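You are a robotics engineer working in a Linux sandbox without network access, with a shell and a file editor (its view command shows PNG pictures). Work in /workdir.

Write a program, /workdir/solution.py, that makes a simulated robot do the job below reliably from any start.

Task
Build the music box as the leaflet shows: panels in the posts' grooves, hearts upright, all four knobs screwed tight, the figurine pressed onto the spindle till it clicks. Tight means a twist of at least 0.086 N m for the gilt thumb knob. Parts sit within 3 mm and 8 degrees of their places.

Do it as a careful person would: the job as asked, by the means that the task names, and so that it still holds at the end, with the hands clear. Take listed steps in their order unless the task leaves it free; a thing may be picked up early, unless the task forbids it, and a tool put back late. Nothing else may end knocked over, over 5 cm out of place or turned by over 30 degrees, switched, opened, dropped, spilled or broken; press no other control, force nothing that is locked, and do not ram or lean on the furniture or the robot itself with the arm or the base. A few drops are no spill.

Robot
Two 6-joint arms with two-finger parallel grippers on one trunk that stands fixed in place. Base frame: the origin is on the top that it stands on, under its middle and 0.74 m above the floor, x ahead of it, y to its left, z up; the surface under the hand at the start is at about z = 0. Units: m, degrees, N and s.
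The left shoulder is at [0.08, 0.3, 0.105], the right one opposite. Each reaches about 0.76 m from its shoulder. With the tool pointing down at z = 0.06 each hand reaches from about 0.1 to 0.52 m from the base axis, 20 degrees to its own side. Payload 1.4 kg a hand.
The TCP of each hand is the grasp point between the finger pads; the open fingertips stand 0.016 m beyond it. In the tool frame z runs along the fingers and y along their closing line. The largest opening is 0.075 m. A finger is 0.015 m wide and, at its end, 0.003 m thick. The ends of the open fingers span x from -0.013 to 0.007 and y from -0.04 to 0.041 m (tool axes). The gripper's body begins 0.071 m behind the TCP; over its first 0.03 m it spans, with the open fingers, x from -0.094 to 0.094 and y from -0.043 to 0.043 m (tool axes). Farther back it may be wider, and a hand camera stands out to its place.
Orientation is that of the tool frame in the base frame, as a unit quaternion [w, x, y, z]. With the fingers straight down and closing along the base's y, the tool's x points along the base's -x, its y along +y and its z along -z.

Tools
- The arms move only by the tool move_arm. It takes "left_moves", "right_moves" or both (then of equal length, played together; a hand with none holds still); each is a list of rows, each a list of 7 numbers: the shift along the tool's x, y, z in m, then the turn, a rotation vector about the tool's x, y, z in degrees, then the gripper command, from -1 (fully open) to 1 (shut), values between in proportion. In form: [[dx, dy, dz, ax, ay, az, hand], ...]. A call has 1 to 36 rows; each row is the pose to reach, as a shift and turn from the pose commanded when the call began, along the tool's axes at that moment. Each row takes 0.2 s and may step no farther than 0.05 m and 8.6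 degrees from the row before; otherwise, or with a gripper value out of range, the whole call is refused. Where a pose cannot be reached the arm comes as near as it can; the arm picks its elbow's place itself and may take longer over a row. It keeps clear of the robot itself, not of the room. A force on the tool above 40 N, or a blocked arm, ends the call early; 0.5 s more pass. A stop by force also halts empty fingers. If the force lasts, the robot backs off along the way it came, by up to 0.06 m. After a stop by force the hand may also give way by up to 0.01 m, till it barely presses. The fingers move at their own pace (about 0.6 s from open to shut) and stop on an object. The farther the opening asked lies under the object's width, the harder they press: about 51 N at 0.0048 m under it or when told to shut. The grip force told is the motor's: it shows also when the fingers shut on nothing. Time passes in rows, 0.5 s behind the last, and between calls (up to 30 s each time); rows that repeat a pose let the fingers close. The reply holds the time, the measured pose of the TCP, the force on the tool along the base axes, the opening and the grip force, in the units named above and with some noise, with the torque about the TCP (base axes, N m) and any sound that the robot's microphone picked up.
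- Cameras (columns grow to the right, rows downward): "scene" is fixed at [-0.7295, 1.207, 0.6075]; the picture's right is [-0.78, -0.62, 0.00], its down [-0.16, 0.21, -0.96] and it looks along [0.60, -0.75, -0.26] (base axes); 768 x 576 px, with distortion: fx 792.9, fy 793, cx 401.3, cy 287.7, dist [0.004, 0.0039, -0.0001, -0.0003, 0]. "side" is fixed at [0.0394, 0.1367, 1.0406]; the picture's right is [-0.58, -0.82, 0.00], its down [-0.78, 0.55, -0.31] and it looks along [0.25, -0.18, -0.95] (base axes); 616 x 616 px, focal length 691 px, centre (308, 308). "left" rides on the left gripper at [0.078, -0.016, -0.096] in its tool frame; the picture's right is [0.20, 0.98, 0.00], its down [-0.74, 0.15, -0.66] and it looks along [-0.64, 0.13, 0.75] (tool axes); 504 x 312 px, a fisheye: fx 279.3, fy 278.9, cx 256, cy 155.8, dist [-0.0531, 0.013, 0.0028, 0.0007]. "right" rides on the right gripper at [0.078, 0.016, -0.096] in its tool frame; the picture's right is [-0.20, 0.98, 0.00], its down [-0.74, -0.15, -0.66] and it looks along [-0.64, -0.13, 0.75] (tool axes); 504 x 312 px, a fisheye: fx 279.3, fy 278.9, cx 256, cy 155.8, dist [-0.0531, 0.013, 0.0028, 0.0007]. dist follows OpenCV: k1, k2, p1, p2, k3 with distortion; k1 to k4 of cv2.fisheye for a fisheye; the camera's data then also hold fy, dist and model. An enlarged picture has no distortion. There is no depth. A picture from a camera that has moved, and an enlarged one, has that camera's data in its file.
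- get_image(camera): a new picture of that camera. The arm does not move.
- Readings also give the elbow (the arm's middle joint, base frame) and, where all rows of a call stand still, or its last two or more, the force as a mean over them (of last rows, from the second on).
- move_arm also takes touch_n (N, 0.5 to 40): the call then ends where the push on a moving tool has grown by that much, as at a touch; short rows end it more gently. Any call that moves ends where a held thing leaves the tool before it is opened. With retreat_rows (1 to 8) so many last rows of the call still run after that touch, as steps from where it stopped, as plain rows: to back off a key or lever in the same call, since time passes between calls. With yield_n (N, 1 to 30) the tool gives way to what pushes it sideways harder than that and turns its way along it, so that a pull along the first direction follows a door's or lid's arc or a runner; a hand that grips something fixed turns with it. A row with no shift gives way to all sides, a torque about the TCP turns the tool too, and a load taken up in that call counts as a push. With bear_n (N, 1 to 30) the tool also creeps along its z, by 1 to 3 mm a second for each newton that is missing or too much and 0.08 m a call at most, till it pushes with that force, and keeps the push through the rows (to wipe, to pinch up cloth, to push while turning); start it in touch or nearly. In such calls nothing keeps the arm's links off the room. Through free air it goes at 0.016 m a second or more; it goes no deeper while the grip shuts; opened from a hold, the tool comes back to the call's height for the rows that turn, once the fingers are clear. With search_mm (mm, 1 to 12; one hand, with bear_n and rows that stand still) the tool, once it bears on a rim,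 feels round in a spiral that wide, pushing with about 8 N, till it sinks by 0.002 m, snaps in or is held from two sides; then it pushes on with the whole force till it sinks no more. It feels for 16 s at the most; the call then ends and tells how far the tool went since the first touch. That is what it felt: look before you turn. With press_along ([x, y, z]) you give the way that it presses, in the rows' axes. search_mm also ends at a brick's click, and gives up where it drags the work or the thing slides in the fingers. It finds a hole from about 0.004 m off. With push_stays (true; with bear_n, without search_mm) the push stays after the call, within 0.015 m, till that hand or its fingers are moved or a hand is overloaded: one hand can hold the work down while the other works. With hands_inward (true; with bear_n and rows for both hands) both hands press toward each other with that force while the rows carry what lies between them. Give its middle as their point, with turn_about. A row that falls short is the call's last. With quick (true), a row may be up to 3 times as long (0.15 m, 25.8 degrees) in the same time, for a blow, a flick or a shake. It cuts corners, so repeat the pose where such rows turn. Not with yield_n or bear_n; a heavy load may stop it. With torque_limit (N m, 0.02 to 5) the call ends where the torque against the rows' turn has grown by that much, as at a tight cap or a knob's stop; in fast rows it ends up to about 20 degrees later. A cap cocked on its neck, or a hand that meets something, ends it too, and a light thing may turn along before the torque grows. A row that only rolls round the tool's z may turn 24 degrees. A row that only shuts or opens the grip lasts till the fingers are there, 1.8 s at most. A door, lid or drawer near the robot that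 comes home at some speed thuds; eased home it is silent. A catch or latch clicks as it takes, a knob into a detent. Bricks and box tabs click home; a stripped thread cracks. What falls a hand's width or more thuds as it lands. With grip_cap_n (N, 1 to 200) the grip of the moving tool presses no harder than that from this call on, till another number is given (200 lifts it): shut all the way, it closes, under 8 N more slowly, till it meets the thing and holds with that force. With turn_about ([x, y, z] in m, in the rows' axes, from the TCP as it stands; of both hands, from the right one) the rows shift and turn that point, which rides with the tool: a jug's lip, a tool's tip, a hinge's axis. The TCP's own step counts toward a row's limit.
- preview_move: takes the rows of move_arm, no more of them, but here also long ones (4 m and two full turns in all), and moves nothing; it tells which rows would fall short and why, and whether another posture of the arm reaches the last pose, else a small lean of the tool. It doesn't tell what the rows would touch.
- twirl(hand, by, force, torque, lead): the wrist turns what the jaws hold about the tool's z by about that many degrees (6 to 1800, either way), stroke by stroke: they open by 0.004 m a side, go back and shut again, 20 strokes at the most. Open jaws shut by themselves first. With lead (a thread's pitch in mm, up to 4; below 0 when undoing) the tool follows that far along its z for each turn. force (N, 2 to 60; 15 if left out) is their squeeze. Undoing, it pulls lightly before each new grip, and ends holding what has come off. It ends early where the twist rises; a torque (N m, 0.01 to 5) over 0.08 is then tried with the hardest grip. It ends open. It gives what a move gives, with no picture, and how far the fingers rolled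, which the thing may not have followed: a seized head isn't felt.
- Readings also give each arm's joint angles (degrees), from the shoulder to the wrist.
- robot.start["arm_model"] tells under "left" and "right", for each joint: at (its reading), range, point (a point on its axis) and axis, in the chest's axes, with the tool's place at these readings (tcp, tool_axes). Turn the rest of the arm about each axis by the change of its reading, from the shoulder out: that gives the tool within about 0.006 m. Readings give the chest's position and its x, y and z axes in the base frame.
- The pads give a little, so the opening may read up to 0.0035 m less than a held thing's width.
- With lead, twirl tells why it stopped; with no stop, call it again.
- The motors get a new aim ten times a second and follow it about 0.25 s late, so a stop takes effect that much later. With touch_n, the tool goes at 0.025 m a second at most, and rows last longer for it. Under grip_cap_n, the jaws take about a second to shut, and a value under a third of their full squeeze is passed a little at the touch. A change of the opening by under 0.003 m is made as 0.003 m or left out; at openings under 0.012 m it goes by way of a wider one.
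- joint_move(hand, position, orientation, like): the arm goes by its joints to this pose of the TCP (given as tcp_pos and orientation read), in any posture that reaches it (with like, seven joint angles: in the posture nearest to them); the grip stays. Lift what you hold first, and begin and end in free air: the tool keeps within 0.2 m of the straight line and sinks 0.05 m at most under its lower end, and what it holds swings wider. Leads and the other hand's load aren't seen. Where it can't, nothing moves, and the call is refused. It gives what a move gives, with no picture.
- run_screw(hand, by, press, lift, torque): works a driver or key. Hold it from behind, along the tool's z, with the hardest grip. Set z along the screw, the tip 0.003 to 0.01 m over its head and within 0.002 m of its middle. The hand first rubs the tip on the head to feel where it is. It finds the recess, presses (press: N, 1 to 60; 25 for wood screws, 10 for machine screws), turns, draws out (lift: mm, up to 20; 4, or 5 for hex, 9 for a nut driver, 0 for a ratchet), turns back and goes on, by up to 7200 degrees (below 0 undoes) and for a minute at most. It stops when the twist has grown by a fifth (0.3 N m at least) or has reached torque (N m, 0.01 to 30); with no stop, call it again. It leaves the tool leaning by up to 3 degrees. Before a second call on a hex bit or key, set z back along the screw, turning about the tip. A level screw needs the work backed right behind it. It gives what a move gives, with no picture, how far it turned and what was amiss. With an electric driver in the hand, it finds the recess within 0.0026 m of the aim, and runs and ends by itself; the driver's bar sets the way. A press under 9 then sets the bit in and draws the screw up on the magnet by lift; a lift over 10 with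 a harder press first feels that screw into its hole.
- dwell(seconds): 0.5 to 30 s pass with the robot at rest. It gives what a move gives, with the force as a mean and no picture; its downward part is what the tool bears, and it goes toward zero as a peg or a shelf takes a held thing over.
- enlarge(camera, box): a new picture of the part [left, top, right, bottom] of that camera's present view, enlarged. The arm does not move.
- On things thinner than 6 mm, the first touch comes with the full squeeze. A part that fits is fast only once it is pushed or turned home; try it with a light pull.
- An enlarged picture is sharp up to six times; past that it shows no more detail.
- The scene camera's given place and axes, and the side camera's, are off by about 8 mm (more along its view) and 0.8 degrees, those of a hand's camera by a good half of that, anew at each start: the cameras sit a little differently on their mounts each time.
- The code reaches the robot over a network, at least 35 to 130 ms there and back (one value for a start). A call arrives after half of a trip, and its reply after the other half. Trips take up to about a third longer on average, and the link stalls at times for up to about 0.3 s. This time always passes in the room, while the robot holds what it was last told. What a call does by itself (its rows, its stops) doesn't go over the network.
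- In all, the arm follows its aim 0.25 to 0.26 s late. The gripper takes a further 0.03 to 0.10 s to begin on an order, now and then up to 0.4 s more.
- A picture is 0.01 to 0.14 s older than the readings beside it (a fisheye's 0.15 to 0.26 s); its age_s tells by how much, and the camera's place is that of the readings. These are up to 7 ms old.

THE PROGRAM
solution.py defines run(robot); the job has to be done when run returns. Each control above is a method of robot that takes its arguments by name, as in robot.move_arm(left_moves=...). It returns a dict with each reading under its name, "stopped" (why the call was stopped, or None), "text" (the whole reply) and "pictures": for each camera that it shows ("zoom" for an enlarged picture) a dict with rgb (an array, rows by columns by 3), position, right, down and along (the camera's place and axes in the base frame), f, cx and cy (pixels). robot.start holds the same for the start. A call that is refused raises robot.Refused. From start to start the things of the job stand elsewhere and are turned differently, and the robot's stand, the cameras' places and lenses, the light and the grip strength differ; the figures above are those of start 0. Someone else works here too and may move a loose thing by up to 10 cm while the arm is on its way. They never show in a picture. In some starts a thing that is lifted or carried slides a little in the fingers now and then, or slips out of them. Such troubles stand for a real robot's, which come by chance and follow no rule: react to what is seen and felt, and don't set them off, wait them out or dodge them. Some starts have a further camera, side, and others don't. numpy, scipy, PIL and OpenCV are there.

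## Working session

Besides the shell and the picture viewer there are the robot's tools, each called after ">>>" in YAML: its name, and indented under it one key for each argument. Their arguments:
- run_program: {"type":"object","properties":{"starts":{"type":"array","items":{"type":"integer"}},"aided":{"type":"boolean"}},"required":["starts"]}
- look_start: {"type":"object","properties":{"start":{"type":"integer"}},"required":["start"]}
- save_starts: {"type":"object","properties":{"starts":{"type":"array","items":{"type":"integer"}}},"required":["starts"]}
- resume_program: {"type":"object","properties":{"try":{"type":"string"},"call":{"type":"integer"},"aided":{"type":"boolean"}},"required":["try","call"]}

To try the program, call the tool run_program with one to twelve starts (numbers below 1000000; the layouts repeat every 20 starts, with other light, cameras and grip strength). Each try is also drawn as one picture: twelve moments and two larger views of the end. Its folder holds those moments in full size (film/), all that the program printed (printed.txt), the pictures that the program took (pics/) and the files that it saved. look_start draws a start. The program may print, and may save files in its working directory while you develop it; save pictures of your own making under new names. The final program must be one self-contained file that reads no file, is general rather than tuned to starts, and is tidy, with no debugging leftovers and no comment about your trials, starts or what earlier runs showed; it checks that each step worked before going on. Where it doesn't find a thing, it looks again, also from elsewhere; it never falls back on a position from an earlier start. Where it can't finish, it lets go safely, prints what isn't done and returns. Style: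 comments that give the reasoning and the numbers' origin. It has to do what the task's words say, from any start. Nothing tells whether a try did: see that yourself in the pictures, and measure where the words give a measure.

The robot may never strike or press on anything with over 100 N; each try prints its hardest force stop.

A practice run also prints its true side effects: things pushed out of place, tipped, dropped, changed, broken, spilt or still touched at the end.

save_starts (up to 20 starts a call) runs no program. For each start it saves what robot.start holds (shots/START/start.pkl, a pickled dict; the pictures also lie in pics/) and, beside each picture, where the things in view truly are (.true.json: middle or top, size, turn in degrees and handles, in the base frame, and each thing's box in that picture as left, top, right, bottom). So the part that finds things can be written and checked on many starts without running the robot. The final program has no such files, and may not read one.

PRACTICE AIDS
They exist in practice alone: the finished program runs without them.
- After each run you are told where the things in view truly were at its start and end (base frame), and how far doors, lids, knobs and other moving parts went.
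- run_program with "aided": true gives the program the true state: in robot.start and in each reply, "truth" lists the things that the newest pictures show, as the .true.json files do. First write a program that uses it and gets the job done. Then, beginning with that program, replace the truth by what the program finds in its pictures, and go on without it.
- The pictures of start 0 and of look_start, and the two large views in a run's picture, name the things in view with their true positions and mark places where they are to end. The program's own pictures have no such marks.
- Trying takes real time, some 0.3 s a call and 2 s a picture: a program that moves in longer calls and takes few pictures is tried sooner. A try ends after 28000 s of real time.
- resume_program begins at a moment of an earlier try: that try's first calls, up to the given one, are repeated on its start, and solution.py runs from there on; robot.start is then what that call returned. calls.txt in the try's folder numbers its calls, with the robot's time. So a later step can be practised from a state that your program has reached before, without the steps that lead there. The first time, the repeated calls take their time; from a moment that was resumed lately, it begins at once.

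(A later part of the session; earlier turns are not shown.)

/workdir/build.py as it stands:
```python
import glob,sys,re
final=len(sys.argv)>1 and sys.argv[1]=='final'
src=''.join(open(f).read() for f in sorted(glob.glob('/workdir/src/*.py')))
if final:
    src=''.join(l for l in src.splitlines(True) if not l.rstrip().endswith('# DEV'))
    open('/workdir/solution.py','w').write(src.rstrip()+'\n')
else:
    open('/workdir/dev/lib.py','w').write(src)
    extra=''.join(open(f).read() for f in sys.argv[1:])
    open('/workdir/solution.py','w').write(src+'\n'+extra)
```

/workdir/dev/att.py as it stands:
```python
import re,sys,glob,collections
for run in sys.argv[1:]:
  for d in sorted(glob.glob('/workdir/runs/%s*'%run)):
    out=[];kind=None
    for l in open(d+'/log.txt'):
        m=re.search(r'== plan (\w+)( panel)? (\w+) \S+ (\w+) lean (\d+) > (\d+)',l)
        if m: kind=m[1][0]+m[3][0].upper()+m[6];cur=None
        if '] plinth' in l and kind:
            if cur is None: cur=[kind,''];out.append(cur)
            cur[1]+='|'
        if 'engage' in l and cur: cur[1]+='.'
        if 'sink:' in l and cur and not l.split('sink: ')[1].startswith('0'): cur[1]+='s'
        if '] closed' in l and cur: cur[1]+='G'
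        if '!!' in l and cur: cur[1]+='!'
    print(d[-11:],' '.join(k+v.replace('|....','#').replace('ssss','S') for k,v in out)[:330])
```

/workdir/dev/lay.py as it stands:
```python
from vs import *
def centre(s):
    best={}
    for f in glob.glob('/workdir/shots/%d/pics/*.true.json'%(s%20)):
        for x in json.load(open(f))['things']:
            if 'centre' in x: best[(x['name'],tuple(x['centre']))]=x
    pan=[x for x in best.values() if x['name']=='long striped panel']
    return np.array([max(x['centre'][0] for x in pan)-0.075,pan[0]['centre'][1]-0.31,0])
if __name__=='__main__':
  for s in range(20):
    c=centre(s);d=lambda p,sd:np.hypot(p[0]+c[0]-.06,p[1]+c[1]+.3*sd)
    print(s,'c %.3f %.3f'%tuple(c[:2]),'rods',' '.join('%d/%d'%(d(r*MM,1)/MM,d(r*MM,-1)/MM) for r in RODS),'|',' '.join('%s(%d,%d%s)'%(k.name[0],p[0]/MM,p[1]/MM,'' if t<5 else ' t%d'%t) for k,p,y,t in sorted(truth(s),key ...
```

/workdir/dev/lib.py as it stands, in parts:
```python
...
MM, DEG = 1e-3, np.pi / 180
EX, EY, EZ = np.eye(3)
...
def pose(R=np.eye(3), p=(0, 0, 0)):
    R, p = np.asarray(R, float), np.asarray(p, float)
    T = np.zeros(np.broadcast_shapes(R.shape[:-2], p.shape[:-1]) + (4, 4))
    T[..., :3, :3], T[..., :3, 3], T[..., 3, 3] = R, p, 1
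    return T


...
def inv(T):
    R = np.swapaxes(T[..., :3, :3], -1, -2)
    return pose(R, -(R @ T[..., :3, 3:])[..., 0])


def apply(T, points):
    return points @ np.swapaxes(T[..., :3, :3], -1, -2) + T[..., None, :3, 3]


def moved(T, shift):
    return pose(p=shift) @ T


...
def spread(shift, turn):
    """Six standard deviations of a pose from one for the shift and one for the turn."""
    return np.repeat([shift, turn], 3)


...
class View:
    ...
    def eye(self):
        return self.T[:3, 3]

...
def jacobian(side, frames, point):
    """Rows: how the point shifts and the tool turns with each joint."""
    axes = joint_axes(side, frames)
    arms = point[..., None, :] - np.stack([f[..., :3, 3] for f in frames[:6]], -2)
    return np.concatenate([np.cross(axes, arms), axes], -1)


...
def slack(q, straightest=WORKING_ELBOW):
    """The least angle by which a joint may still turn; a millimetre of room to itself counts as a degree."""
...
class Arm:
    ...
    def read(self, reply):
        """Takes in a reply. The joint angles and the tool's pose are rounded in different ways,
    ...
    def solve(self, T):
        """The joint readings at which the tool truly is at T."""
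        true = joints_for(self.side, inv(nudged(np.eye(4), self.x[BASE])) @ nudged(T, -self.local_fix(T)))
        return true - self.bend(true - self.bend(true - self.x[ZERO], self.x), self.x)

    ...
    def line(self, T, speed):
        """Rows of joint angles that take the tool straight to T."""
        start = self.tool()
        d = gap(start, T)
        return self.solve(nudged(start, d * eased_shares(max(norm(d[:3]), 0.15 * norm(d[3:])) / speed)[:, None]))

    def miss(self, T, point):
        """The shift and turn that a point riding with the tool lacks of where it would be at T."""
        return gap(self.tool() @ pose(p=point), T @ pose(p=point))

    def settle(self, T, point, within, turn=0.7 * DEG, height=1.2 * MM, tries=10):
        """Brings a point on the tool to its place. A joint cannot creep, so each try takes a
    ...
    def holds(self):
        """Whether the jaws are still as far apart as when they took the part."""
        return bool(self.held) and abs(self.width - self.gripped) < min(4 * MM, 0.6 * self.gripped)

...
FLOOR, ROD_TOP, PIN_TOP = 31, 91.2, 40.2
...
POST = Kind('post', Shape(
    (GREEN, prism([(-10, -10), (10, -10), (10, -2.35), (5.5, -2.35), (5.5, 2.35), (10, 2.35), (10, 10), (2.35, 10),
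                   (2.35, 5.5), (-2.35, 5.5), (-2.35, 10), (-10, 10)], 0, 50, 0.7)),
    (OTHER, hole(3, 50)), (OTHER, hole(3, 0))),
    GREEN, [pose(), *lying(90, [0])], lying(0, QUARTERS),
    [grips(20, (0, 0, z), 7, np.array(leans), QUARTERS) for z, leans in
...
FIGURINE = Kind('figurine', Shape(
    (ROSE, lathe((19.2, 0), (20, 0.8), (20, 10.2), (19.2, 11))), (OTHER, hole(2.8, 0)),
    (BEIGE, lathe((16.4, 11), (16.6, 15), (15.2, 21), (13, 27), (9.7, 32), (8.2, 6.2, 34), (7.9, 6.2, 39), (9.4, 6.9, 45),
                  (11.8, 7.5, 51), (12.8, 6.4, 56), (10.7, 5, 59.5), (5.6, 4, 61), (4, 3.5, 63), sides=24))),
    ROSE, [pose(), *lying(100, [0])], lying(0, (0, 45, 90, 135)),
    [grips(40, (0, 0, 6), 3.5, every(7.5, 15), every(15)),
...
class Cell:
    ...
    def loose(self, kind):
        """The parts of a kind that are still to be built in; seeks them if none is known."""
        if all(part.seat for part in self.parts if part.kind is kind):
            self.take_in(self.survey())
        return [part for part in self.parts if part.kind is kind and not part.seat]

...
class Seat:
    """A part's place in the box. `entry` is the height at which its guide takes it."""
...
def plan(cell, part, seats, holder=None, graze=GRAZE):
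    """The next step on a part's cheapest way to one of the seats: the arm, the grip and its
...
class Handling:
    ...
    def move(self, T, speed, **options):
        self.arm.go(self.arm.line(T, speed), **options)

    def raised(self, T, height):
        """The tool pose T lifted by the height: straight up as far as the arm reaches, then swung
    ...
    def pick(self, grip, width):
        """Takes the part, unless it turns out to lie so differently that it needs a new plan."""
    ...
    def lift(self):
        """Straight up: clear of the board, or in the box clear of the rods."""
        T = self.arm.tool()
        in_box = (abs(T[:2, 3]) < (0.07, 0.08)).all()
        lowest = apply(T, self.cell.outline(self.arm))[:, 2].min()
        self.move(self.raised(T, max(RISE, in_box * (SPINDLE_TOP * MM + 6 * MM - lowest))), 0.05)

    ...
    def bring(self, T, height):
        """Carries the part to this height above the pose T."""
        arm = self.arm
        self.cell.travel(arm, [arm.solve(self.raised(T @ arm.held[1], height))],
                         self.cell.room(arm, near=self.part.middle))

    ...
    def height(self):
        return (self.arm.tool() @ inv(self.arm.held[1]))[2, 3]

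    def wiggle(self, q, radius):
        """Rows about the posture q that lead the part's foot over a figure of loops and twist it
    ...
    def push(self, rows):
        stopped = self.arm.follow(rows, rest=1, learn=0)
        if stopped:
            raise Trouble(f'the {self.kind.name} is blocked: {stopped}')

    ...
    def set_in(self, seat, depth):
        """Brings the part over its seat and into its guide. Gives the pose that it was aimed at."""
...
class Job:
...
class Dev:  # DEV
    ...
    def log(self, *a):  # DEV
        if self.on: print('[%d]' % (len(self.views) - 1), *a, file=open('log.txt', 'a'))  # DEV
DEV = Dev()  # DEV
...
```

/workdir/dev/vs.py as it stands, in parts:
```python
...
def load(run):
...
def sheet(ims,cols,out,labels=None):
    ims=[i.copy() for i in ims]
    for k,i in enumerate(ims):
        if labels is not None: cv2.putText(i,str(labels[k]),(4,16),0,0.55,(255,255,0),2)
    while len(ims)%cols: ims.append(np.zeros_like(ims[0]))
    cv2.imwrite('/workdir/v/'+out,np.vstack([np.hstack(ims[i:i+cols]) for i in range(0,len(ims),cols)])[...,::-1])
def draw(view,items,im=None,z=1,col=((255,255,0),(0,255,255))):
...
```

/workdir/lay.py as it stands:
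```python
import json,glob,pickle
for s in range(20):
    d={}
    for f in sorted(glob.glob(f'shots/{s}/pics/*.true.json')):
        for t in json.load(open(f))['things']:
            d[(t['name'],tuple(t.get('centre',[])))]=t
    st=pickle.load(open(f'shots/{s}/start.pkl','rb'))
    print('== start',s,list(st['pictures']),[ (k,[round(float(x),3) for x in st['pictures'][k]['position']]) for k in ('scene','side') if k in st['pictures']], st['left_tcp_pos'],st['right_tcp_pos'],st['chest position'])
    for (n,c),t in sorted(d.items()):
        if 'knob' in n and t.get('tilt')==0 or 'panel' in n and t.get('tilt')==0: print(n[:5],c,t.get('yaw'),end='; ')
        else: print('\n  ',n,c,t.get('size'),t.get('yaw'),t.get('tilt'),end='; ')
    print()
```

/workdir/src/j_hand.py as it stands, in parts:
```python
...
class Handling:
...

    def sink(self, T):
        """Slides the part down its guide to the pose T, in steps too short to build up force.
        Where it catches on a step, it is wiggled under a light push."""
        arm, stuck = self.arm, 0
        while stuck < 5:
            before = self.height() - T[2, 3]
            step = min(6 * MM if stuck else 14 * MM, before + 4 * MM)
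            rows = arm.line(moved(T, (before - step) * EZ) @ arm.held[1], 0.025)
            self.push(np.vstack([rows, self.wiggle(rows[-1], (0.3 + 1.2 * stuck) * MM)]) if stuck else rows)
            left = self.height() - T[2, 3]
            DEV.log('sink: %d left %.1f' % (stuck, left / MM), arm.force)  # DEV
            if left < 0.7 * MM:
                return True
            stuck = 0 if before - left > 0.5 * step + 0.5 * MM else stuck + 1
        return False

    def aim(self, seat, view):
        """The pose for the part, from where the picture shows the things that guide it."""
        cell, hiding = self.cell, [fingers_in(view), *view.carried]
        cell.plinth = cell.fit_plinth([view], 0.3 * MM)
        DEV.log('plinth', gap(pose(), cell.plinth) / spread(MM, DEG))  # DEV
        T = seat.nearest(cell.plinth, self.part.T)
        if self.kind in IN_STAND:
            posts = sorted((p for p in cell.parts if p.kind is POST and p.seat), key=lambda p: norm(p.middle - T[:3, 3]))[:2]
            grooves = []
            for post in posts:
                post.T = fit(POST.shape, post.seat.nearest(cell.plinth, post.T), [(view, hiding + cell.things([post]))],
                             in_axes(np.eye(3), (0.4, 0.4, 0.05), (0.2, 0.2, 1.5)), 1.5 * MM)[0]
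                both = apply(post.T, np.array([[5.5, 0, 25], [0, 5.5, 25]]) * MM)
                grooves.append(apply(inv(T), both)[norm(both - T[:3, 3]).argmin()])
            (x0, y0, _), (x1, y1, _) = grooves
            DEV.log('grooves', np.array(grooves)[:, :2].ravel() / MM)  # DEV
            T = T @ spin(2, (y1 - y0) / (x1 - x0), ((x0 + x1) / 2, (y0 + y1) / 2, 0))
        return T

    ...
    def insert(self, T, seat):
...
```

```bash
cd /workdir; cat > dev/x23.py <<'EOF'
def run(robot):
    DEV.on=True
    RUN,CALL='033_start65',65
    robot.start=pickle.load(open('/workdir/runs/%s/state%d.pkl'%(RUN,CALL),'rb'))['start']
    job=Job(robot);job.cell=cell=DEV.load(robot,job.steps,RUN,CALL)
    seats=job.steps[1];part=cell.loose(POST)[0]
    arm,grip,width,T,seat=plan(cell,part,seats);h=Handling(cell,arm,part);h.pick(grip,width)
    *_,T0,seat=plan(cell,part,seats,arm)
    def at(T,z): return moved(T,z*EZ)@arm.held[1]
    def A(T,before,k):
        rows=arm.line(at(T,before-6*MM),0.025);h.push(np.vstack([rows,h.wiggle(rows[-1],(0.3+1.2*k)*MM)]))
    def ramp(T,before,radius,up,down,loops=1):
        hi,lo=arm.solve(at(T,before+up)),arm.solve(at(T,before-down))
        rows=np.tile(h.wiggle(hi,radius),(loops,1));rows=rows+np.linspace(0,1,len(rows))[:,None]*(lo-hi)
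        h.push(np.vstack([hi,hi,rows,lo]))
    def B(T,before,k): ramp(T,before,(0.3+1.2*k)*MM,1.5*MM,4*MM)
    def B2(T,before,k): ramp(T,before,(1.5+1.5*k)*MM,1.5*MM,4*MM,2)
    def C(T,before,k):
        point=inv(arm.held[1])[:3,3]
        h.move(at(T,before+2.5*MM),0.02,learn=0);arm.settle(at(T,before+2.5*MM),point,0.35*MM,tries=4)
        frames=arm.frames(arm.link);pm=np.eye(6)[1]/jacobian(arm.side,frames,apply(frames[6],point[None])[0])[1,2]
        h.push(np.linspace(arm.link,arm.link-8*MM*pm,5)[1:])
    n=0
    for rep in range(3):
      for s in [seat]+[x for x in seats if x is not seat]:
        S=Seat(POST,s.poses[0][:3,3]/MM,[0],ROD_TOP);S.poses=pose(T0[:3,:3],s.poses[0][:3,3])[None]
        if slack(arm.solve(S.poses[0]@arm.held[1]))<3*DEG: continue
        try:
          h.bring(S.poses[0],S.rise)
          for trial in range(4):
            T=h.set_in(S,2.5*MM);before=h.height()-T[2,3]
            h.push(arm.line(at(T,before-14*MM),0.025));left=h.height()-T[2,3]
            off=arm.miss(T@arm.held[1],inv(arm.held[1])[:3,3])/spread(MM,DEG)
            res='free'
            if left>51*MM:
                f=(B,B2,C,A)[n%4];n+=1;res=f.__name__+' fail'
                for k in range(1,5):
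                    f(T,h.height()-T[2,3],k)
                    if h.height()-T[2,3]<left-2.2*MM: res='%s %d'%(f.__name__,k);break
            print(res,'%.1f'%(left/MM),off[[0,1,3,4]],seats.index(s),file=open('bench.txt','a'))
            h.move(h.raised(T@arm.held[1],S.rise),0.03)
        except Trouble as e:
            print('trouble',e,file=open('bench.txt','a'))
            if not arm.holds(): return
            h.lift()
EOF
python3 build.py dev/x23.py
```

```text
(no output)
```

>>> resume_program:
  try: "033_start65"
  call: 65

```text
start 65: the program ran to its end; ended at 1501 s after 758 calls; force stops 0; side effects: music post is still touched; picture: runs/034_start65/film.png
truly, at the start (base frame, m): musical movement middle [0.464, -0.022, 0.054], turned -170.0 degrees; grooved corner post middle [0.446, -0.153, 0.043], turned 152.0 degrees; grooved corner post middle [0.494, -0.124, 0.043], turned 97.0 degrees; grooved corner post middle [0.252, -0.099, 0.043], turned -89.0 degrees; grooved corner post middle [0.136, 0.028, 0.01], turned 84.0 degrees; long striped panel middle [0.42, 0.24, 0.041], turned -90.0 degrees; long striped panel middle [0.36, 0.24, 0.041], turned -90.0 degrees; short striped panel middle [0.3, 0.24, 0.041], turned -90.0 degrees; short striped panel middle [0.24, 0.24, 0.041], turned -90.0 degrees; music box deck middle [0.431, -0.298, 0.027], turned 37.0 degrees; gilt thumb knob middle [0.27, -0.22, 0.028], turned -90.0 degrees; gilt thumb knob middle [0.27, -0.275, 0.028], turned -90.0 degrees; gilt thumb knob middle [0.27, -0.33, 0.028], turned -90.0 degrees; gilt thumb knob middle [0.27, -0.385, 0.028], turned -90.0 degrees; turntable figurine middle [0.346, -0.435, 0.034], turned -21.0 degrees;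 pink baby t-shirt middle [0.268, 0.476, 0.034], its own corners (two of the hem, then the upper outer ends) [[0.22, 0.437, 0.002], [0.251, 0.454, 0.002], [0.348, 0.425, 0.006], [0.231, 0.566, 0.001]], the middle of its top edge [0.348, 0.519, 0.008], 23% lying open
truly, at the end (base frame, m): musical movement middle [0.344, -0.07, 0.067], turned -90.0 degrees; grooved corner post middle [0.446, -0.153, 0.043], turned 152.0 degrees; grooved corner post middle [0.494, -0.124, 0.043], turned 97.0 degrees; grooved corner post middle [0.308, -0.119, 0.125], turned -89.0 degrees; grooved corner post middle [0.136, 0.028, 0.01], turned 84.0 degrees; long striped panel middle [0.42, 0.24, 0.041], turned -90.0 degrees; long striped panel middle [0.36, 0.24, 0.041], turned -90.0 degrees; short striped panel middle [0.3, 0.24, 0.041], turned -90.0 degrees; short striped panel middle [0.24, 0.24, 0.041], turned -90.0 degrees; music box deck middle [0.431, -0.298, 0.027], turned 37.0 degrees; gilt thumb knob middle [0.27, -0.22, 0.028], turned -90.0 degrees; gilt thumb knob middle [0.27, -0.275, 0.028], turned -90.0 degrees; gilt thumb knob middle [0.27, -0.33, 0.028], turned -90.0 degrees; gilt thumb knob middle [0.27, -0.385, 0.028], turned -90.0 degrees; turntable figurine middle [0.346, -0.435, 0.034], turned -21.0 degrees; music box plinth middle [0.345, -0.07, 0.055], turned -90.0 degrees
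```

```bash
cd /workdir; cat runs/034*/bench.txt
```

```text
B 2 53.9 [-0.3 -0.4 -0.8  0.7] 3
B2 1 54.3 [-0.4 -0.1 -1.   0.9] 3
C fail 54.4 [ 0.2 -0.4 -1.   0.9] 3
A 1 54.5 [-0.  -0.  -1.   0.9] 3
B 2 54.8 [ 0.3 -0.2 -0.6  0.7] 0
B2 2 54.7 [-0.1 -0.4 -0.8  0.7] 0
C 1 54.0 [-0.4  0.3 -1.   1.3] 0
A 4 54.7 [ 0.  -0.2 -0.8  0.7] 0
B 1 54.1 [-0.8 -1.4 -0.7  1.1] 1
B2 1 54.6 [-0.1 -0.3 -0.5  0.8] 1
C 3 54.4 [-0.3 -0.3 -0.5  0.8] 1
A 2 54.1 [-0.4 -0.6 -0.6  0.9] 1
B 2 54.1 [-0.3 -0.4 -0.4  0.7] 2
B2 1 54.1 [-0.4  0.2 -0.3  0.8] 2
C 1 54.2 [-0.1 -0.2 -0.7  0.9] 2
A 2 54.2 [-0.3 -0.1 -0.8  1.1] 2
B 1 54.1 [ 0.1 -0.1 -0.5  0.9] 3
B2 1 54.2 [-0.3 -0.1 -0.9  0.9] 3
C 2 54.7 [-0.6 -0.4 -0.8  0.7] 3
A fail 53.9 [ 0.1  0.3 -0.6  0.6] 3
B 4 54.1 [ 0.9  0.6 -0.2  0.5] 0
B2 2 53.8 [-0.6 -0.2 -0.7  0.7] 0
C fail 53.7 [-0.5 -0.2 -0.7  1. ] 0
A fail 54.0 [ 0.1 -0.4 -0.9  0.7] 0
B 1 54.1 [-0.3 -0.9 -0.5  1. ] 1
B2 1 54.6 [ 0.  -0.1 -0.7  1. ] 1
C 1 54.8 [-0.4 -0.3 -0.4  0.6] 1
A fail 54.4 [-0.1 -0.4 -0.4  0.8] 1
B 1 54.7 [-0.3 -0.4 -0.6  0.9] 2
B2 2 54.5 [ 0.4 -0.4 -0.4  0.9] 2
C 3 54.6 [ 0.1 -0.2 -0.6  0.8] 2
A fail 54.4 [ 0.6 -0.  -0.6  0.8] 2
B 1 54.4 [ 0.1  0.1 -0.9  0.9] 3
B2 1 54.5 [ 0.1 -0.4 -0.9  0.8] 3
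C 1 54.8 [-0.2 -0.2 -0.6  0.9] 3
A 2 53.9 [-0.3  0.  -0.7  0.9] 3
B 1 53.8 [-0.2 -0.  -0.8  1. ] 0
B2 2 53.8 [-0.3 -0.2 -0.6  0.7] 0
C 1 53.7 [-0.1 -0.2 -0.8  1. ] 0
A fail 53.2 [-0.1 -0.4 -0.6  0.6] 0
B 1 54.1 [-0.7 -0.9 -0.6  1. ] 1
B2 1 54.5 [ 0.1 -0.5 -0.6  1. ] 1
C 2 54.6 [-0.4 -0.5 -0.7  1.2] 1
A fail 54.1 [-0.5 -0.5 -0.4  0.8] 1
B 1 54.6 [-0.5 -0.3 -0.9  1.3] 2
B2 1 54.4 [ 0.   0.1 -0.4  0.8] 2
C 1 54.5 [-0.   0.1 -0.5  0.9] 2
A fail 54.5 [-0.  -0.2 -0.4  0.6] 2
```

```bash
cd /workdir; python3 - <<'EOF'
import sys;sys.path.insert(0,'dev');from ed import *
s=open('src/j_hand.py').read()
a=s.index('    def sink(self');b=s.index('    def aim(self')
s=s[:a]+'''    def sink(self, T):
        """Slides the part down its guide to the pose T, in steps too short to build up force. It may
        catch on the rods' shoulders or a pocket's rim. The wrist gives only a newton or two sideways,
        so the part is eased off there, and comes down again slowly while it is wiggled."""
        arm, stuck = self.arm, 0
        while stuck < 4:
            before = self.height() - T[2, 3]
            step = 4 * MM if stuck else min(14 * MM, before + 4 * MM)
            eased, pushed = (moved(T, height * EZ) @ arm.held[1] for height in (before + 1.5 * MM, before - step))
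            if stuck:
                high, low = arm.solve(eased), arm.solve(pushed)
                loops = np.tile(self.wiggle(high, 1.5 * (1 + stuck) * MM), (2, 1))
                self.push([high, high, *(loops + np.linspace(0, low - high, len(loops))), low])
            else:
                self.push(arm.line(pushed, 0.025))
            left = self.height() - T[2, 3]
            DEV.log('sink: %d left %.1f' % (stuck, left / MM), arm.force)  # DEV
            if left < 0.7 * MM:
                return True
            stuck = 0 if before - left > 0.55 * step else stuck + 1
        return False

'''+s[b:]
open('src/j_hand.py','w').write(s)
EOF
python3 build.py; python3 -c "
import numpy as np;print(np.linspace(0,np.ones(6),4).shape)"
```

```text
(4, 6)
```

>>> run_program:
  starts: [64,48,51,53,54,55]

```text
start 64: the program ran to its end; ended at 1636 s after 782 calls; force stops 0; side effects: none; picture: runs/035_start64/film.png
truly, at the start (base frame, m): musical movement middle [0.478, 0.1, 0.054], turned -62.0 degrees; grooved corner post middle [0.35, 0.143, 0.043], turned -70.0 degrees; grooved corner post middle [0.427, -0.061, 0.043], turned 87.0 degrees; grooved corner post middle [0.167, -0.021, 0.02], turned -93.0 degrees; grooved corner post middle [0.265, -0.133, 0.043], turned 21.0 degrees; long striped panel middle [0.42, 0.24, 0.041], turned -90.0 degrees; long striped panel middle [0.36, 0.24, 0.041], turned -90.0 degrees; short striped panel middle [0.3, 0.24, 0.041], turned -90.0 degrees; short striped panel middle [0.24, 0.24, 0.041], turned -90.0 degrees; music box deck middle [0.419, -0.299, 0.027], turned 171.0 degrees; gilt thumb knob middle [0.27, -0.22, 0.028], turned -90.0 degrees; gilt thumb knob middle [0.27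, -0.275, 0.028], turned -90.0 degrees; gilt thumb knob middle [0.27, -0.33, 0.028], turned -90.0 degrees; gilt thumb knob middle [0.27, -0.385, 0.028], turned -90.0 degrees; turntable figurine middle [0.475, -0.402, 0.034], turned 33.0 degrees; pink baby t-shirt middle [0.268, 0.476, 0.034], its own corners (two of the hem, then the upper outer ends) [[0.22, 0.437, 0.002], [0.251, 0.454, 0.002], [0.348, 0.425, 0.006], [0.231, 0.566, 0.001]], the middle of its top edge [0.348, 0.519, 0.008], 23% lying open
truly, at the end (base frame, m): musical movement middle [0.345, -0.07, 0.067], turned -91.0 degrees; grooved corner post middle [0.382, -0.023, 0.053], turned 180.0 degrees; grooved corner post middle [0.308, -0.118, 0.053], turned -1.0 degrees; grooved corner post middle [0.381, -0.119, 0.053], turned 91.0 degrees; grooved corner post middle [0.31, -0.022, 0.053], turned -91.0 degrees; long striped panel middle [0.309, -0.07, 0.054], turned -91.0 degrees; long striped panel middle [0.381, -0.07, 0.054], turned -91.0 degrees; short striped panel middle [0.346, -0.022, 0.054], turned -1.0 degrees; short striped panel middle [0.345, -0.118, 0.054], turned 179.0 degrees; music box deck middle [0.345, -0.07, 0.086], turned -91.0 degrees; gilt thumb knob middle [0.31, -0.022, 0.093], turned 42.0 degrees; gilt thumb knob middle [0.382, -0.022, 0.093], turned 33.0 degrees; gilt thumb knob middle [0.309, -0.118, 0.093], turned 38.0 degrees; gilt thumb knob middle [0.381, -0.118, 0.093], turned 4.0 degrees; turntable figurine middle [0.345, -0.07, 0.127], turned -90.0 degrees; pink baby t-shirt middle [0.268, 0.476, 0.034], its own corners (two of the hem, then the upper outer ends) [[0.22, 0.437, 0.002], [0.251, 0.454, 0.002], [0.348, 0.425, 0.006], [0.231, 0.566, 0.001]],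 the middle of its top edge [0.348, 0.519, 0.008], 23% lying open
Setback: the right arm stopped: stopped in row 5 (right hand): the held thing left the tool; the commanded pose is now the measured one
The music box is built.

start 48: the program ran to its end; ended at 1516 s after 715 calls; force stops 0; side effects: none; picture: runs/035_start48/film.png
truly, at the start (base frame, m): musical movement middle [0.347, 0.142, 0.054], turned -55.0 degrees; grooved corner post middle [0.494, -0.01, 0.043], turned 81.0 degrees; grooved corner post middle [0.442, 0.069, 0.043], turned 176.0 degrees; grooved corner post middle [0.261, -0.113, 0.043], turned -5.0 degrees; grooved corner post middle [0.187, 0.007, 0.043], turned -161.0 degrees; long striped panel middle [0.42, 0.24, 0.041], turned -90.0 degrees; long striped panel middle [0.36, 0.24, 0.041], turned -90.0 degrees; short striped panel middle [0.3, 0.24, 0.041], turned -90.0 degrees; short striped panel middle [0.24, 0.24, 0.041], turned -90.0 degrees; music box deck middle [0.385, -0.295, 0.027], turned -90.0 degrees; gilt thumb knob middle [0.27, -0.22, 0.028], turned -90.0 degrees; gilt thumb knob middle [0.27, -0.275, 0.028], turned -90.0 degrees; gilt thumb knob middle [0.27, -0.33, 0.028], turned -90.0 degrees; gilt thumb knob middle [0.27, -0.385, 0.028], turned -90.0 degrees; turntable figurine middle [0.523, -0.366, 0.022], turned 53.0 degrees; pink baby t-shirt middle [0.268, 0.476, 0.034], its own corners (two of the hem, then the upper outer ends) [[0.22, 0.437, 0.002], [0.251, 0.454, 0.002], [0.348, 0.425, 0.006], [0.231, 0.566, 0.001]], the middle of its top edge [0.348, 0.519, 0.008], 23% lying open
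truly, at the end (base frame, m): musical movement middle [0.345, -0.07, 0.067], turned -90.0 degrees; grooved corner post middle [0.382, -0.023, 0.053], turned 179.0 degrees; grooved corner post middle [0.31, -0.022, 0.053], turned -92.0 degrees; grooved corner post middle [0.308, -0.117, 0.053], turned -1.0 degrees; grooved corner post middle [0.38, -0.119, 0.053], turned 89.0 degrees; long striped panel middle [0.382, -0.071, 0.054], turned -91.0 degrees; long striped panel middle [0.309, -0.07, 0.054], turned -91.0 degrees; short striped panel middle [0.345, -0.118, 0.054], turned 179.0 degrees; short striped panel middle [0.345, -0.022, 0.054], turned -1.0 degrees; music box deck middle [0.345, -0.071, 0.086], turned -91.0 degrees; gilt thumb knob middle [0.382, -0.023, 0.093], turned -65.0 degrees; gilt thumb knob middle [0.31, -0.022, 0.093], turned 34.0 degrees; gilt thumb knob middle [0.309, -0.118, 0.093], turned 92.0 degrees; gilt thumb knob middle [0.381, -0.119, 0.093], turned 69.0 degrees; turntable figurine middle [0.523, -0.366, 0.022], turned 53.0 degrees; pink baby t-shirt middle [0.268, 0.476, 0.034], its own corners (two of the hem, then the upper outer ends) [[0.22, 0.437, 0.002], [0.251, 0.454, 0.002], [0.348, 0.425, 0.006], [0.231, 0.566, 0.001]], the middle of its top edge [0.348, 0.519, 0.008], 23% lying open
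Setback: no grip on the figurine leads to its place
Setback: no grip on the figurine leads to its place
Setback: no grip on the figurine leads to its place
Setback: no grip on the figurine leads to its place
Setback: no grip on the figurine leads to its place
Setback: no grip on the figurine leads to its place
Setback: no grip on the figurine leads to its place
Not built in: figurine

start 51: the program ran to its end; ended at 1432 s after 687 calls; force stops 0; side effects: none; picture: runs/035_start51/film.png
truly, at the start (base frame, m): musical movement middle [0.352, 0.129, 0.054], turned 18.0 degrees; grooved corner post middle [0.443, 0.004, 0.043], turned -44.0 degrees; grooved corner post middle [0.405, -0.101, 0.043], turned -90.0 degrees; grooved corner post middle [0.172, -0.144, 0.043], turned -68.0 degrees; grooved corner post middle [0.214, -0.098, 0.043], turned 18.0 degrees; long striped panel middle [0.37, 0.24, 0.041], turned -90.0 degrees; long striped panel middle [0.31, 0.24, 0.041], turned -90.0 degrees; short striped panel middle [0.25, 0.24, 0.041], turned -90.0 degrees; short striped panel middle [0.19, 0.24, 0.041], turned -90.0 degrees; music box deck middle [0.35, -0.314, 0.027], turned 88.0 degrees; gilt thumb knob middle [0.22, -0.22, 0.028], turned -90.0 degrees; gilt thumb knob middle [0.22, -0.275, 0.028], turned -90.0 degrees; gilt thumb knob middle [0.22, -0.33, 0.028], turned -90.0 degrees; gilt thumb knob middle [0.22, -0.385, 0.028], turned -90.0 degrees; turntable figurine middle [0.317, -0.454, 0.034], turned -151.0 degrees; music box plinth middle [0.295, -0.07, 0.055], turned -90.0 degrees
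truly, at the end (base frame, m): musical movement middle [0.295, -0.07, 0.067], turned -91.0 degrees; grooved corner post middle [0.33, -0.119, 0.053], turned 89.0 degrees; grooved corner post middle [0.332, -0.023, 0.053], turned 179.0 degrees; grooved corner post middle [0.26, -0.021, 0.053], turned -90.0 degrees; grooved corner post middle [0.258, -0.118, 0.053], turned -1.0 degrees; long striped panel middle [0.259, -0.069, 0.054], turned 89.0 degrees; long striped panel middle [0.331, -0.071, 0.054], turned -91.0 degrees; short striped panel middle [0.295, -0.022, 0.054], turned -1.0 degrees; short striped panel middle [0.294, -0.118, 0.054], turned 179.0 degrees; music box deck middle [0.295, -0.07, 0.086], turned 89.0 degrees; gilt thumb knob middle [0.26, -0.022, 0.093], turned 40.0 degrees; gilt thumb knob middle [0.332, -0.022, 0.093], turned 42.0 degrees; gilt thumb knob middle [0.259, -0.118, 0.093], turned 80.0 degrees; gilt thumb knob middle [0.331, -0.118, 0.093], turned 79.0 degrees; turntable figurine middle [0.295, -0.07, 0.127], turned -88.0 degrees; pink baby t-shirt middle [0.218, 0.476, 0.034], its own corners (two of the hem, then the upper outer ends) [[0.17, 0.437, 0.002], [0.201, 0.454, 0.002], [0.298, 0.425, 0.006], [0.181, 0.566, 0.001]], the middle of its top edge [0.298, 0.519, 0.008], 23% lying open
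Setback: the right arm stopped: stopped in row 17 (right hand): the held thing left the tool; the commanded pose is now the measured one
The music box is built.

start 53: the program ran to its end; ended at 1472 s after 685 calls; force stops 0; side effects: none; picture: runs/035_start53/film.png
truly, at the start (base frame, m): musical movement middle [0.355, 0.097, 0.054], turned 12.0 degrees; grooved corner post middle [0.485, -0.163, 0.043], turned 148.0 degrees; grooved corner post middle [0.321, 0.002, 0.043], turned 41.0 degrees; grooved corner post middle [0.162, 0.048, 0.025], turned -44.0 degrees; grooved corner post middle [0.239, -0.194, 0.043], turned 147.0 degrees; long striped panel middle [0.42, 0.19, 0.041], turned -90.0 degrees; long striped panel middle [0.36, 0.19, 0.041], turned -90.0 degrees; short striped panel middle [0.3, 0.19, 0.041], turned -90.0 degrees; short striped panel middle [0.24, 0.19, 0.041], turned -90.0 degrees; music box deck middle [0.442, -0.442, 0.027], turned 40.0 degrees; gilt thumb knob middle [0.27, -0.27, 0.028], turned -90.0 degrees; gilt thumb knob middle [0.27, -0.325, 0.028], turned -90.0 degrees; gilt thumb knob middle [0.27, -0.38, 0.028], turned -90.0 degrees; gilt thumb knob middle [0.27, -0.435, 0.028], turned -90.0 degrees; turntable figurine middle [0.296, -0.525, 0.034], turned 170.0 degrees; pink baby t-shirt middle [0.268, 0.426, 0.034], its own corners (two of the hem, then the upper outer ends) [[0.22, 0.387, 0.002], [0.251, 0.404, 0.002], [0.348, 0.375, 0.006], [0.231, 0.516, 0.001]], the middle of its top edge [0.348, 0.469, 0.008], 23% lying open
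truly, at the end (base frame, m): musical movement middle [0.345, -0.12, 0.067], turned -91.0 degrees; grooved corner post middle [0.309, -0.072, 0.053], turned -91.0 degrees; grooved corner post middle [0.308, -0.168, 0.053], turned -1.0 degrees; grooved corner post middle [0.382, -0.072, 0.053], turned 179.0 degrees; grooved corner post middle [0.381, -0.169, 0.053], turned 91.0 degrees; long striped panel middle [0.381, -0.121, 0.054], turned -91.0 degrees; long striped panel middle [0.309, -0.12, 0.054], turned -91.0 degrees; short striped panel middle [0.346, -0.072, 0.054], turned 180.0 degrees; short striped panel middle [0.345, -0.168, 0.054], turned 179.0 degrees; music box deck middle [0.345, -0.12, 0.086], turned 90.0 degrees; gilt thumb knob middle [0.31, -0.072, 0.093], turned 19.0 degrees; gilt thumb knob middle [0.381, -0.168, 0.093], turned 52.0 degrees; gilt thumb knob middle [0.309, -0.168, 0.093], turned 43.0 degrees; gilt thumb knob middle [0.382, -0.072, 0.093], turned 62.0 degrees; turntable figurine middle [0.345, -0.12, 0.127], turned -90.0 degrees; pink baby t-shirt middle [0.268, 0.426, 0.034], its own corners (two of the hem, then the upper outer ends) [[0.22, 0.387, 0.002], [0.251, 0.404, 0.002], [0.348, 0.375, 0.006], [0.231, 0.516, 0.001]], the middle of its top edge [0.348, 0.469, 0.008], 23% lying open
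The music box is built.

start 54: the program ran to its end; ended at 1412 s after 690 calls; force stops 0; side effects: none; picture: runs/035_start54/film.png
truly, at the start (base frame, m): musical movement middle [0.378, 0.001, 0.054], turned 93.0 degrees; grooved corner post middle [0.292, 0.03, 0.043], turned 93.0 degrees; grooved corner post middle [0.45, -0.001, 0.043], turned -129.0 degrees; grooved corner post middle [0.209, -0.124, 0.043], turned -86.0 degrees; grooved corner post middle [0.151, 0.068, 0.025], turned 87.0 degrees; long striped panel middle [0.42, 0.19, 0.041], turned -90.0 degrees; long striped panel middle [0.36, 0.19, 0.041], turned -90.0 degrees; short striped panel middle [0.3, 0.19, 0.041], turned -90.0 degrees; short striped panel middle [0.24, 0.19, 0.041], turned -90.0 degrees; music box deck middle [0.385, -0.345, 0.027], turned -90.0 degrees; gilt thumb knob middle [0.27, -0.27, 0.028], turned -90.0 degrees; gilt thumb knob middle [0.27, -0.325, 0.028], turned -90.0 degrees; gilt thumb knob middle [0.27, -0.38, 0.028], turned -90.0 degrees; gilt thumb knob middle [0.27, -0.435, 0.028], turned -90.0 degrees; turntable figurine middle [0.445, -0.52, 0.034], turned -140.0 degrees; pink baby t-shirt middle [0.268, 0.426, 0.034], its own corners (two of the hem, then the upper outer ends) [[0.22, 0.387, 0.002], [0.251, 0.404, 0.002], [0.348, 0.375, 0.006], [0.231, 0.516, 0.001]], the middle of its top edge [0.348, 0.469, 0.008], 23% lying open
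truly, at the end (base frame, m): musical movement middle [0.345, -0.12, 0.067], turned -91.0 degrees; grooved corner post middle [0.308, -0.168, 0.053], turned -1.0 degrees; grooved corner post middle [0.381, -0.073, 0.053], turned 179.0 degrees; grooved corner post middle [0.31, -0.072, 0.053], turned -91.0 degrees; grooved corner post middle [0.38, -0.169, 0.053], turned 89.0 degrees; long striped panel middle [0.309, -0.12, 0.054], turned -91.0 degrees; long striped panel middle [0.381, -0.121, 0.054], turned -91.0 degrees; short striped panel middle [0.345, -0.072, 0.054], turned 180.0 degrees; short striped panel middle [0.344, -0.169, 0.054], turned 179.0 degrees; music box deck middle [0.345, -0.12, 0.086], turned -91.0 degrees; gilt thumb knob middle [0.382, -0.072, 0.093], turned 7.0 degrees; gilt thumb knob middle [0.309, -0.168, 0.093], turned 83.0 degrees; gilt thumb knob middle [0.31, -0.072, 0.093], turned 105.0 degrees; gilt thumb knob middle [0.381, -0.168, 0.093], turned 92.0 degrees; turntable figurine middle [0.345, -0.12, 0.127], turned -90.0 degrees; pink baby t-shirt middle [0.268, 0.426, 0.034], its own corners (two of the hem, then the upper outer ends) [[0.22, 0.387, 0.002], [0.251, 0.404, 0.002], [0.348, 0.375, 0.006], [0.231, 0.516, 0.001]], the middle of its top edge [0.348, 0.469, 0.008], 23% lying open
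The music box is built.

start 55: the program ran to its end; ended at 1423 s after 671 calls; force stops 0; side effects: none; picture: runs/035_start55/film.png
truly, at the start (base frame, m): musical movement middle [0.428, 0.023, 0.054], turned -84.0 degrees; grooved corner post middle [0.375, -0.211, 0.043], turned -34.0 degrees; grooved corner post middle [0.441, -0.163, 0.043], turned 147.0 degrees; grooved corner post middle [0.229, -0.015, 0.043], turned -178.0 degrees; grooved corner post middle [0.177, -0.08, 0.043], turned 31.0 degrees; long striped panel middle [0.37, 0.14, 0.041], turned -90.0 degrees; long striped panel middle [0.31, 0.14, 0.041], turned -90.0 degrees; short striped panel middle [0.25, 0.14, 0.041], turned -90.0 degrees; short striped panel middle [0.19, 0.14, 0.041], turned -90.0 degrees; music box deck middle [0.376, -0.391, 0.027], turned 95.0 degrees; gilt thumb knob middle [0.22, -0.32, 0.028], turned -90.0 degrees; gilt thumb knob middle [0.22, -0.375, 0.028], turned -90.0 degrees; gilt thumb knob middle [0.22, -0.43, 0.028], turned -90.0 degrees; gilt thumb knob middle [0.22, -0.485, 0.028], turned -90.0 degrees; turntable figurine middle [0.385, -0.495, 0.034], turned 138.0 degrees; music box plinth middle [0.295, -0.17, 0.055], turned -90.0 degrees
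truly, at the end (base frame, m): musical movement middle [0.295, -0.17, 0.067], turned -90.0 degrees; grooved corner post middle [0.258, -0.218, 0.053], turned -1.0 degrees; grooved corner post middle [0.331, -0.218, 0.053], turned 89.0 degrees; grooved corner post middle [0.332, -0.122, 0.053], turned 179.0 degrees; grooved corner post middle [0.26, -0.121, 0.053], turned -90.0 degrees; long striped panel middle [0.259, -0.169, 0.054], turned -91.0 degrees; long striped panel middle [0.332, -0.17, 0.054], turned -91.0 degrees; short striped panel middle [0.295, -0.218, 0.054], turned 180.0 degrees; short striped panel middle [0.295, -0.121, 0.054], turned 179.0 degrees; music box deck middle [0.295, -0.17, 0.086], turned 89.0 degrees; gilt thumb knob middle [0.259, -0.218, 0.093], turned 28.0 degrees; gilt thumb knob middle [0.332, -0.122, 0.093], turned 101.0 degrees; gilt thumb knob middle [0.331, -0.218, 0.093], turned 116.0 degrees; gilt thumb knob middle [0.26, -0.122, 0.093], turned -51.0 degrees; turntable figurine middle [0.295, -0.17, 0.127], turned -90.0 degrees; pink baby t-shirt middle [0.218, 0.376, 0.034], its own corners (two of the hem, then the upper outer ends) [[0.17, 0.337, 0.002], [0.201, 0.354, 0.002], [0.298, 0.325, 0.006], [0.181, 0.466, 0.001]], the middle of its top edge [0.298, 0.419, 0.008], 23% lying open
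The music box is built.
```

```bash
cd /workdir; cd dev; python3 att.py 035; grep -n "figurine\|closely" ../runs/035_start48/log.txt | cut -c1-140; cat st.py; cat sim.py; cat > q2.py <<'EOF'
from vs import *
import glob as G
run='035_start48';V=load(run)
fs=sorted(G.glob('/workdir/runs/%s/state*.pkl'%run),key=lambda f:int(f.split('state')[-1][:-4]))
for f in fs[:1]+fs[-8:]:
    T=[p[1] for p in pickle.load(open(f,'rb'))['parts'] if p[0]=='figurine'][0];print(f[-12:],T[:3,3]/MM,T[:3,2].round(2).tolist())
ks=list(range(len(V)-4,len(V)))
sheet([draw(V[k],[(FIGURINE.shape,T)]) for k in ks],2,'q2.png',ks)
EOF
python3 q2.py
```

```text
035_start48 mL22|.. pR20|..s pL30|.sss pR9|.ss pR20|.ss lL23#|.sss lL30|...sss sL23|.sss sR39|. dR16|.s kR15|. kR14|. kR14|. kR14|.!!!!!!!
035_start51 mL15|. pR10#|.s pR10|..ss pR20|.s pR10|.ss lL16|. lL23|..s sL22|.ss sR30|.. dR8|..s kR15|. kR14|. kR14|. kR15|. fR15|.
035_start53 mL22|...sss pR10|.sssGs pR10|.s pR10|..s pR20|.S lL30|.. lL37#sss sR31|.. sR23|. dR8|.s kR14|. kR14|.. kR15|. kR14|.. fR8|.
035_start54 mR15|. pR10|.ss pR20|. pR10|.s pR11|.s lL23#|...sss lR39|.. sR33|.. sR24|. dR7|.s kR14|. kR14|. kR14|. kR15|. fR7|.
035_start55 mL23#|...sss pR10|..s pR10|.s pR10|.s pR10##|.ss lR23|.sss lR31|. sR14|.s sR17|. dR7|.s kR15|. kR14|. kR14|. kR14|. fR7|.
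035_start64 mL14|..s pR10|..s pR10|..sss pL20|.ss pR10|.s lL23|.sss lL29## sL24#|.sss sR29|. dR8|.ss kR16|. kR15|. kR14|. kR14|. fR7|.
12:[15] found figurine 0.54 [ 178.2 -295.3   21.7]
404:[100] !! trouble Lost('no grip on the figurine leads to its place')
407:[102] !! trouble Lost('no grip on the figurine leads to its place')
409:[104] !! trouble Lost('no grip on the figurine leads to its place')
411:[106] !! trouble Lost('no grip on the figurine leads to its place')
413:[108] !! trouble Lost('no grip on the figurine leads to its place')
415:[110] !! trouble Lost('no grip on the figurine leads to its place')
417:[112] !! trouble Lost('no grip on the figurine leads to its place')
# load a saved state offline
from vs import *
class R0:
    Refused=KeyError
    def __init__(s,st): s.start=st
def state(run,n):
    st=pickle.load(open('/workdir/runs/%s/state%d.pkl'%(run,n),'rb'))['start']
    steps=seats_in_order();c=DEV.load(R0(st),steps,run,n)
    return c,steps
# offline planner test on true layouts
from vs import *
from lay import centre
import time,os
class R:
    def __init__(s,n): s.start=pickle.load(open('/workdir/shots/%d/start.pkl'%n,'rb'))
def cell_for(n):
    c=Cell(R(n));c.surveyed=True;ce=centre(n)
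    for a in c.arms: a.x[:3]=a.foot[:3,3]-ce;a.reply={'t':0}
    for k,p,yaw,tilt in truth(n):
        if k is FIGURINE and n!=10: Rr=spin(2,yaw*DEG)@spin(1,tilt*DEG)
        elif tilt>5: Rr=spin(2,yaw*DEG)@spin(0,-tilt*DEG)
        else: Rr=spin(2,yaw*DEG)
        T=moved(Rr,p-apply(Rr,k.shape.middle[None])[0])
        if k is FIGURINE:
            low=apply(T,k.shape.corners);T=moved(T,(ground(low)-low[:,2]).max()*EZ)
        c.parts.append(Part(k,T))
        if k in IN_STAND: c.stands.append(T)
    return c
XS=pickle.load(open('/workdir/dev/xs.pkl','rb'))
if __name__=='__main__':
  for n in map(int,sys.argv[1:]):
    c=cell_for(n%20);line='%d:'%n;t=time.time();rng=np.random.default_rng(n)
    for a in c.arms:
        x=XS[rng.integers(len(XS))].copy();x[:3]+=a.x[:3];a.x=x
        if n>=100: off=rng.choice([-6,6]);a.x[0]+=4*MM*(off-a.x[ZERO][3]/DEG);a.x[9]=off*DEG
        a.link=PARKED.copy()
    for group in seats_in_order():
        for _ in group:
            free=[s for s in group if not s.part];kind=group[0].kind
            parts=[p for p in c.parts if p.kind is kind and p.seat is None];line+=' |'+kind.name[0]
            if not parts: line+='-';continue
            part=parts[0];s=None
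            for k in range(5):
                try:
                    arm,g,w,T,s=plan(c,part,free)
                    lean=lambda P:angle_between((P@g)[:3,2],-EZ)/DEG
                    line+=' %s%d>%d'%(arm.name[0].upper(),lean(part.T),lean(T))
                except Trouble: line+=' FAIL';break
                part.T=T if s else laid_flat(kind,T)
                if s: break
            s=s or free[0];part.seat=s;s.part=part;part.T=s.poses[0]
    print(line if 'A' in os.environ else line[:4]+''.join('|'+x for x in line.split('|') if 'FAIL' in x or x.count('>')>1+(x[0]=='f')),'%.0fs'%(time.time()-t),flush=True)
/state37.pkl [ 159.7 -278.1   40.4] [0.59, -0.55, -0.59]
state589.pkl [ 159.7 -278.1   40.4] [0.59, -0.55, -0.59]
state684.pkl [ 159.7 -278.1   40.4] [0.59, -0.55, -0.59]
state689.pkl [ 159.9 -278.    40.4] [0.58, -0.55, -0.59]
state693.pkl [ 160.  -278.2   40.6] [0.58, -0.55, -0.6]
state697.pkl [ 159.9 -277.9   40.6] [0.58, -0.56, -0.6]
state701.pkl [ 159.9 -278.    40.4] [0.58, -0.55, -0.59]
state705.pkl [ 159.9 -278.1   40.4] [0.59, -0.55, -0.6]
state709.pkl [ 159.9 -278.    40.5] [0.57, -0.57, -0.6]
```

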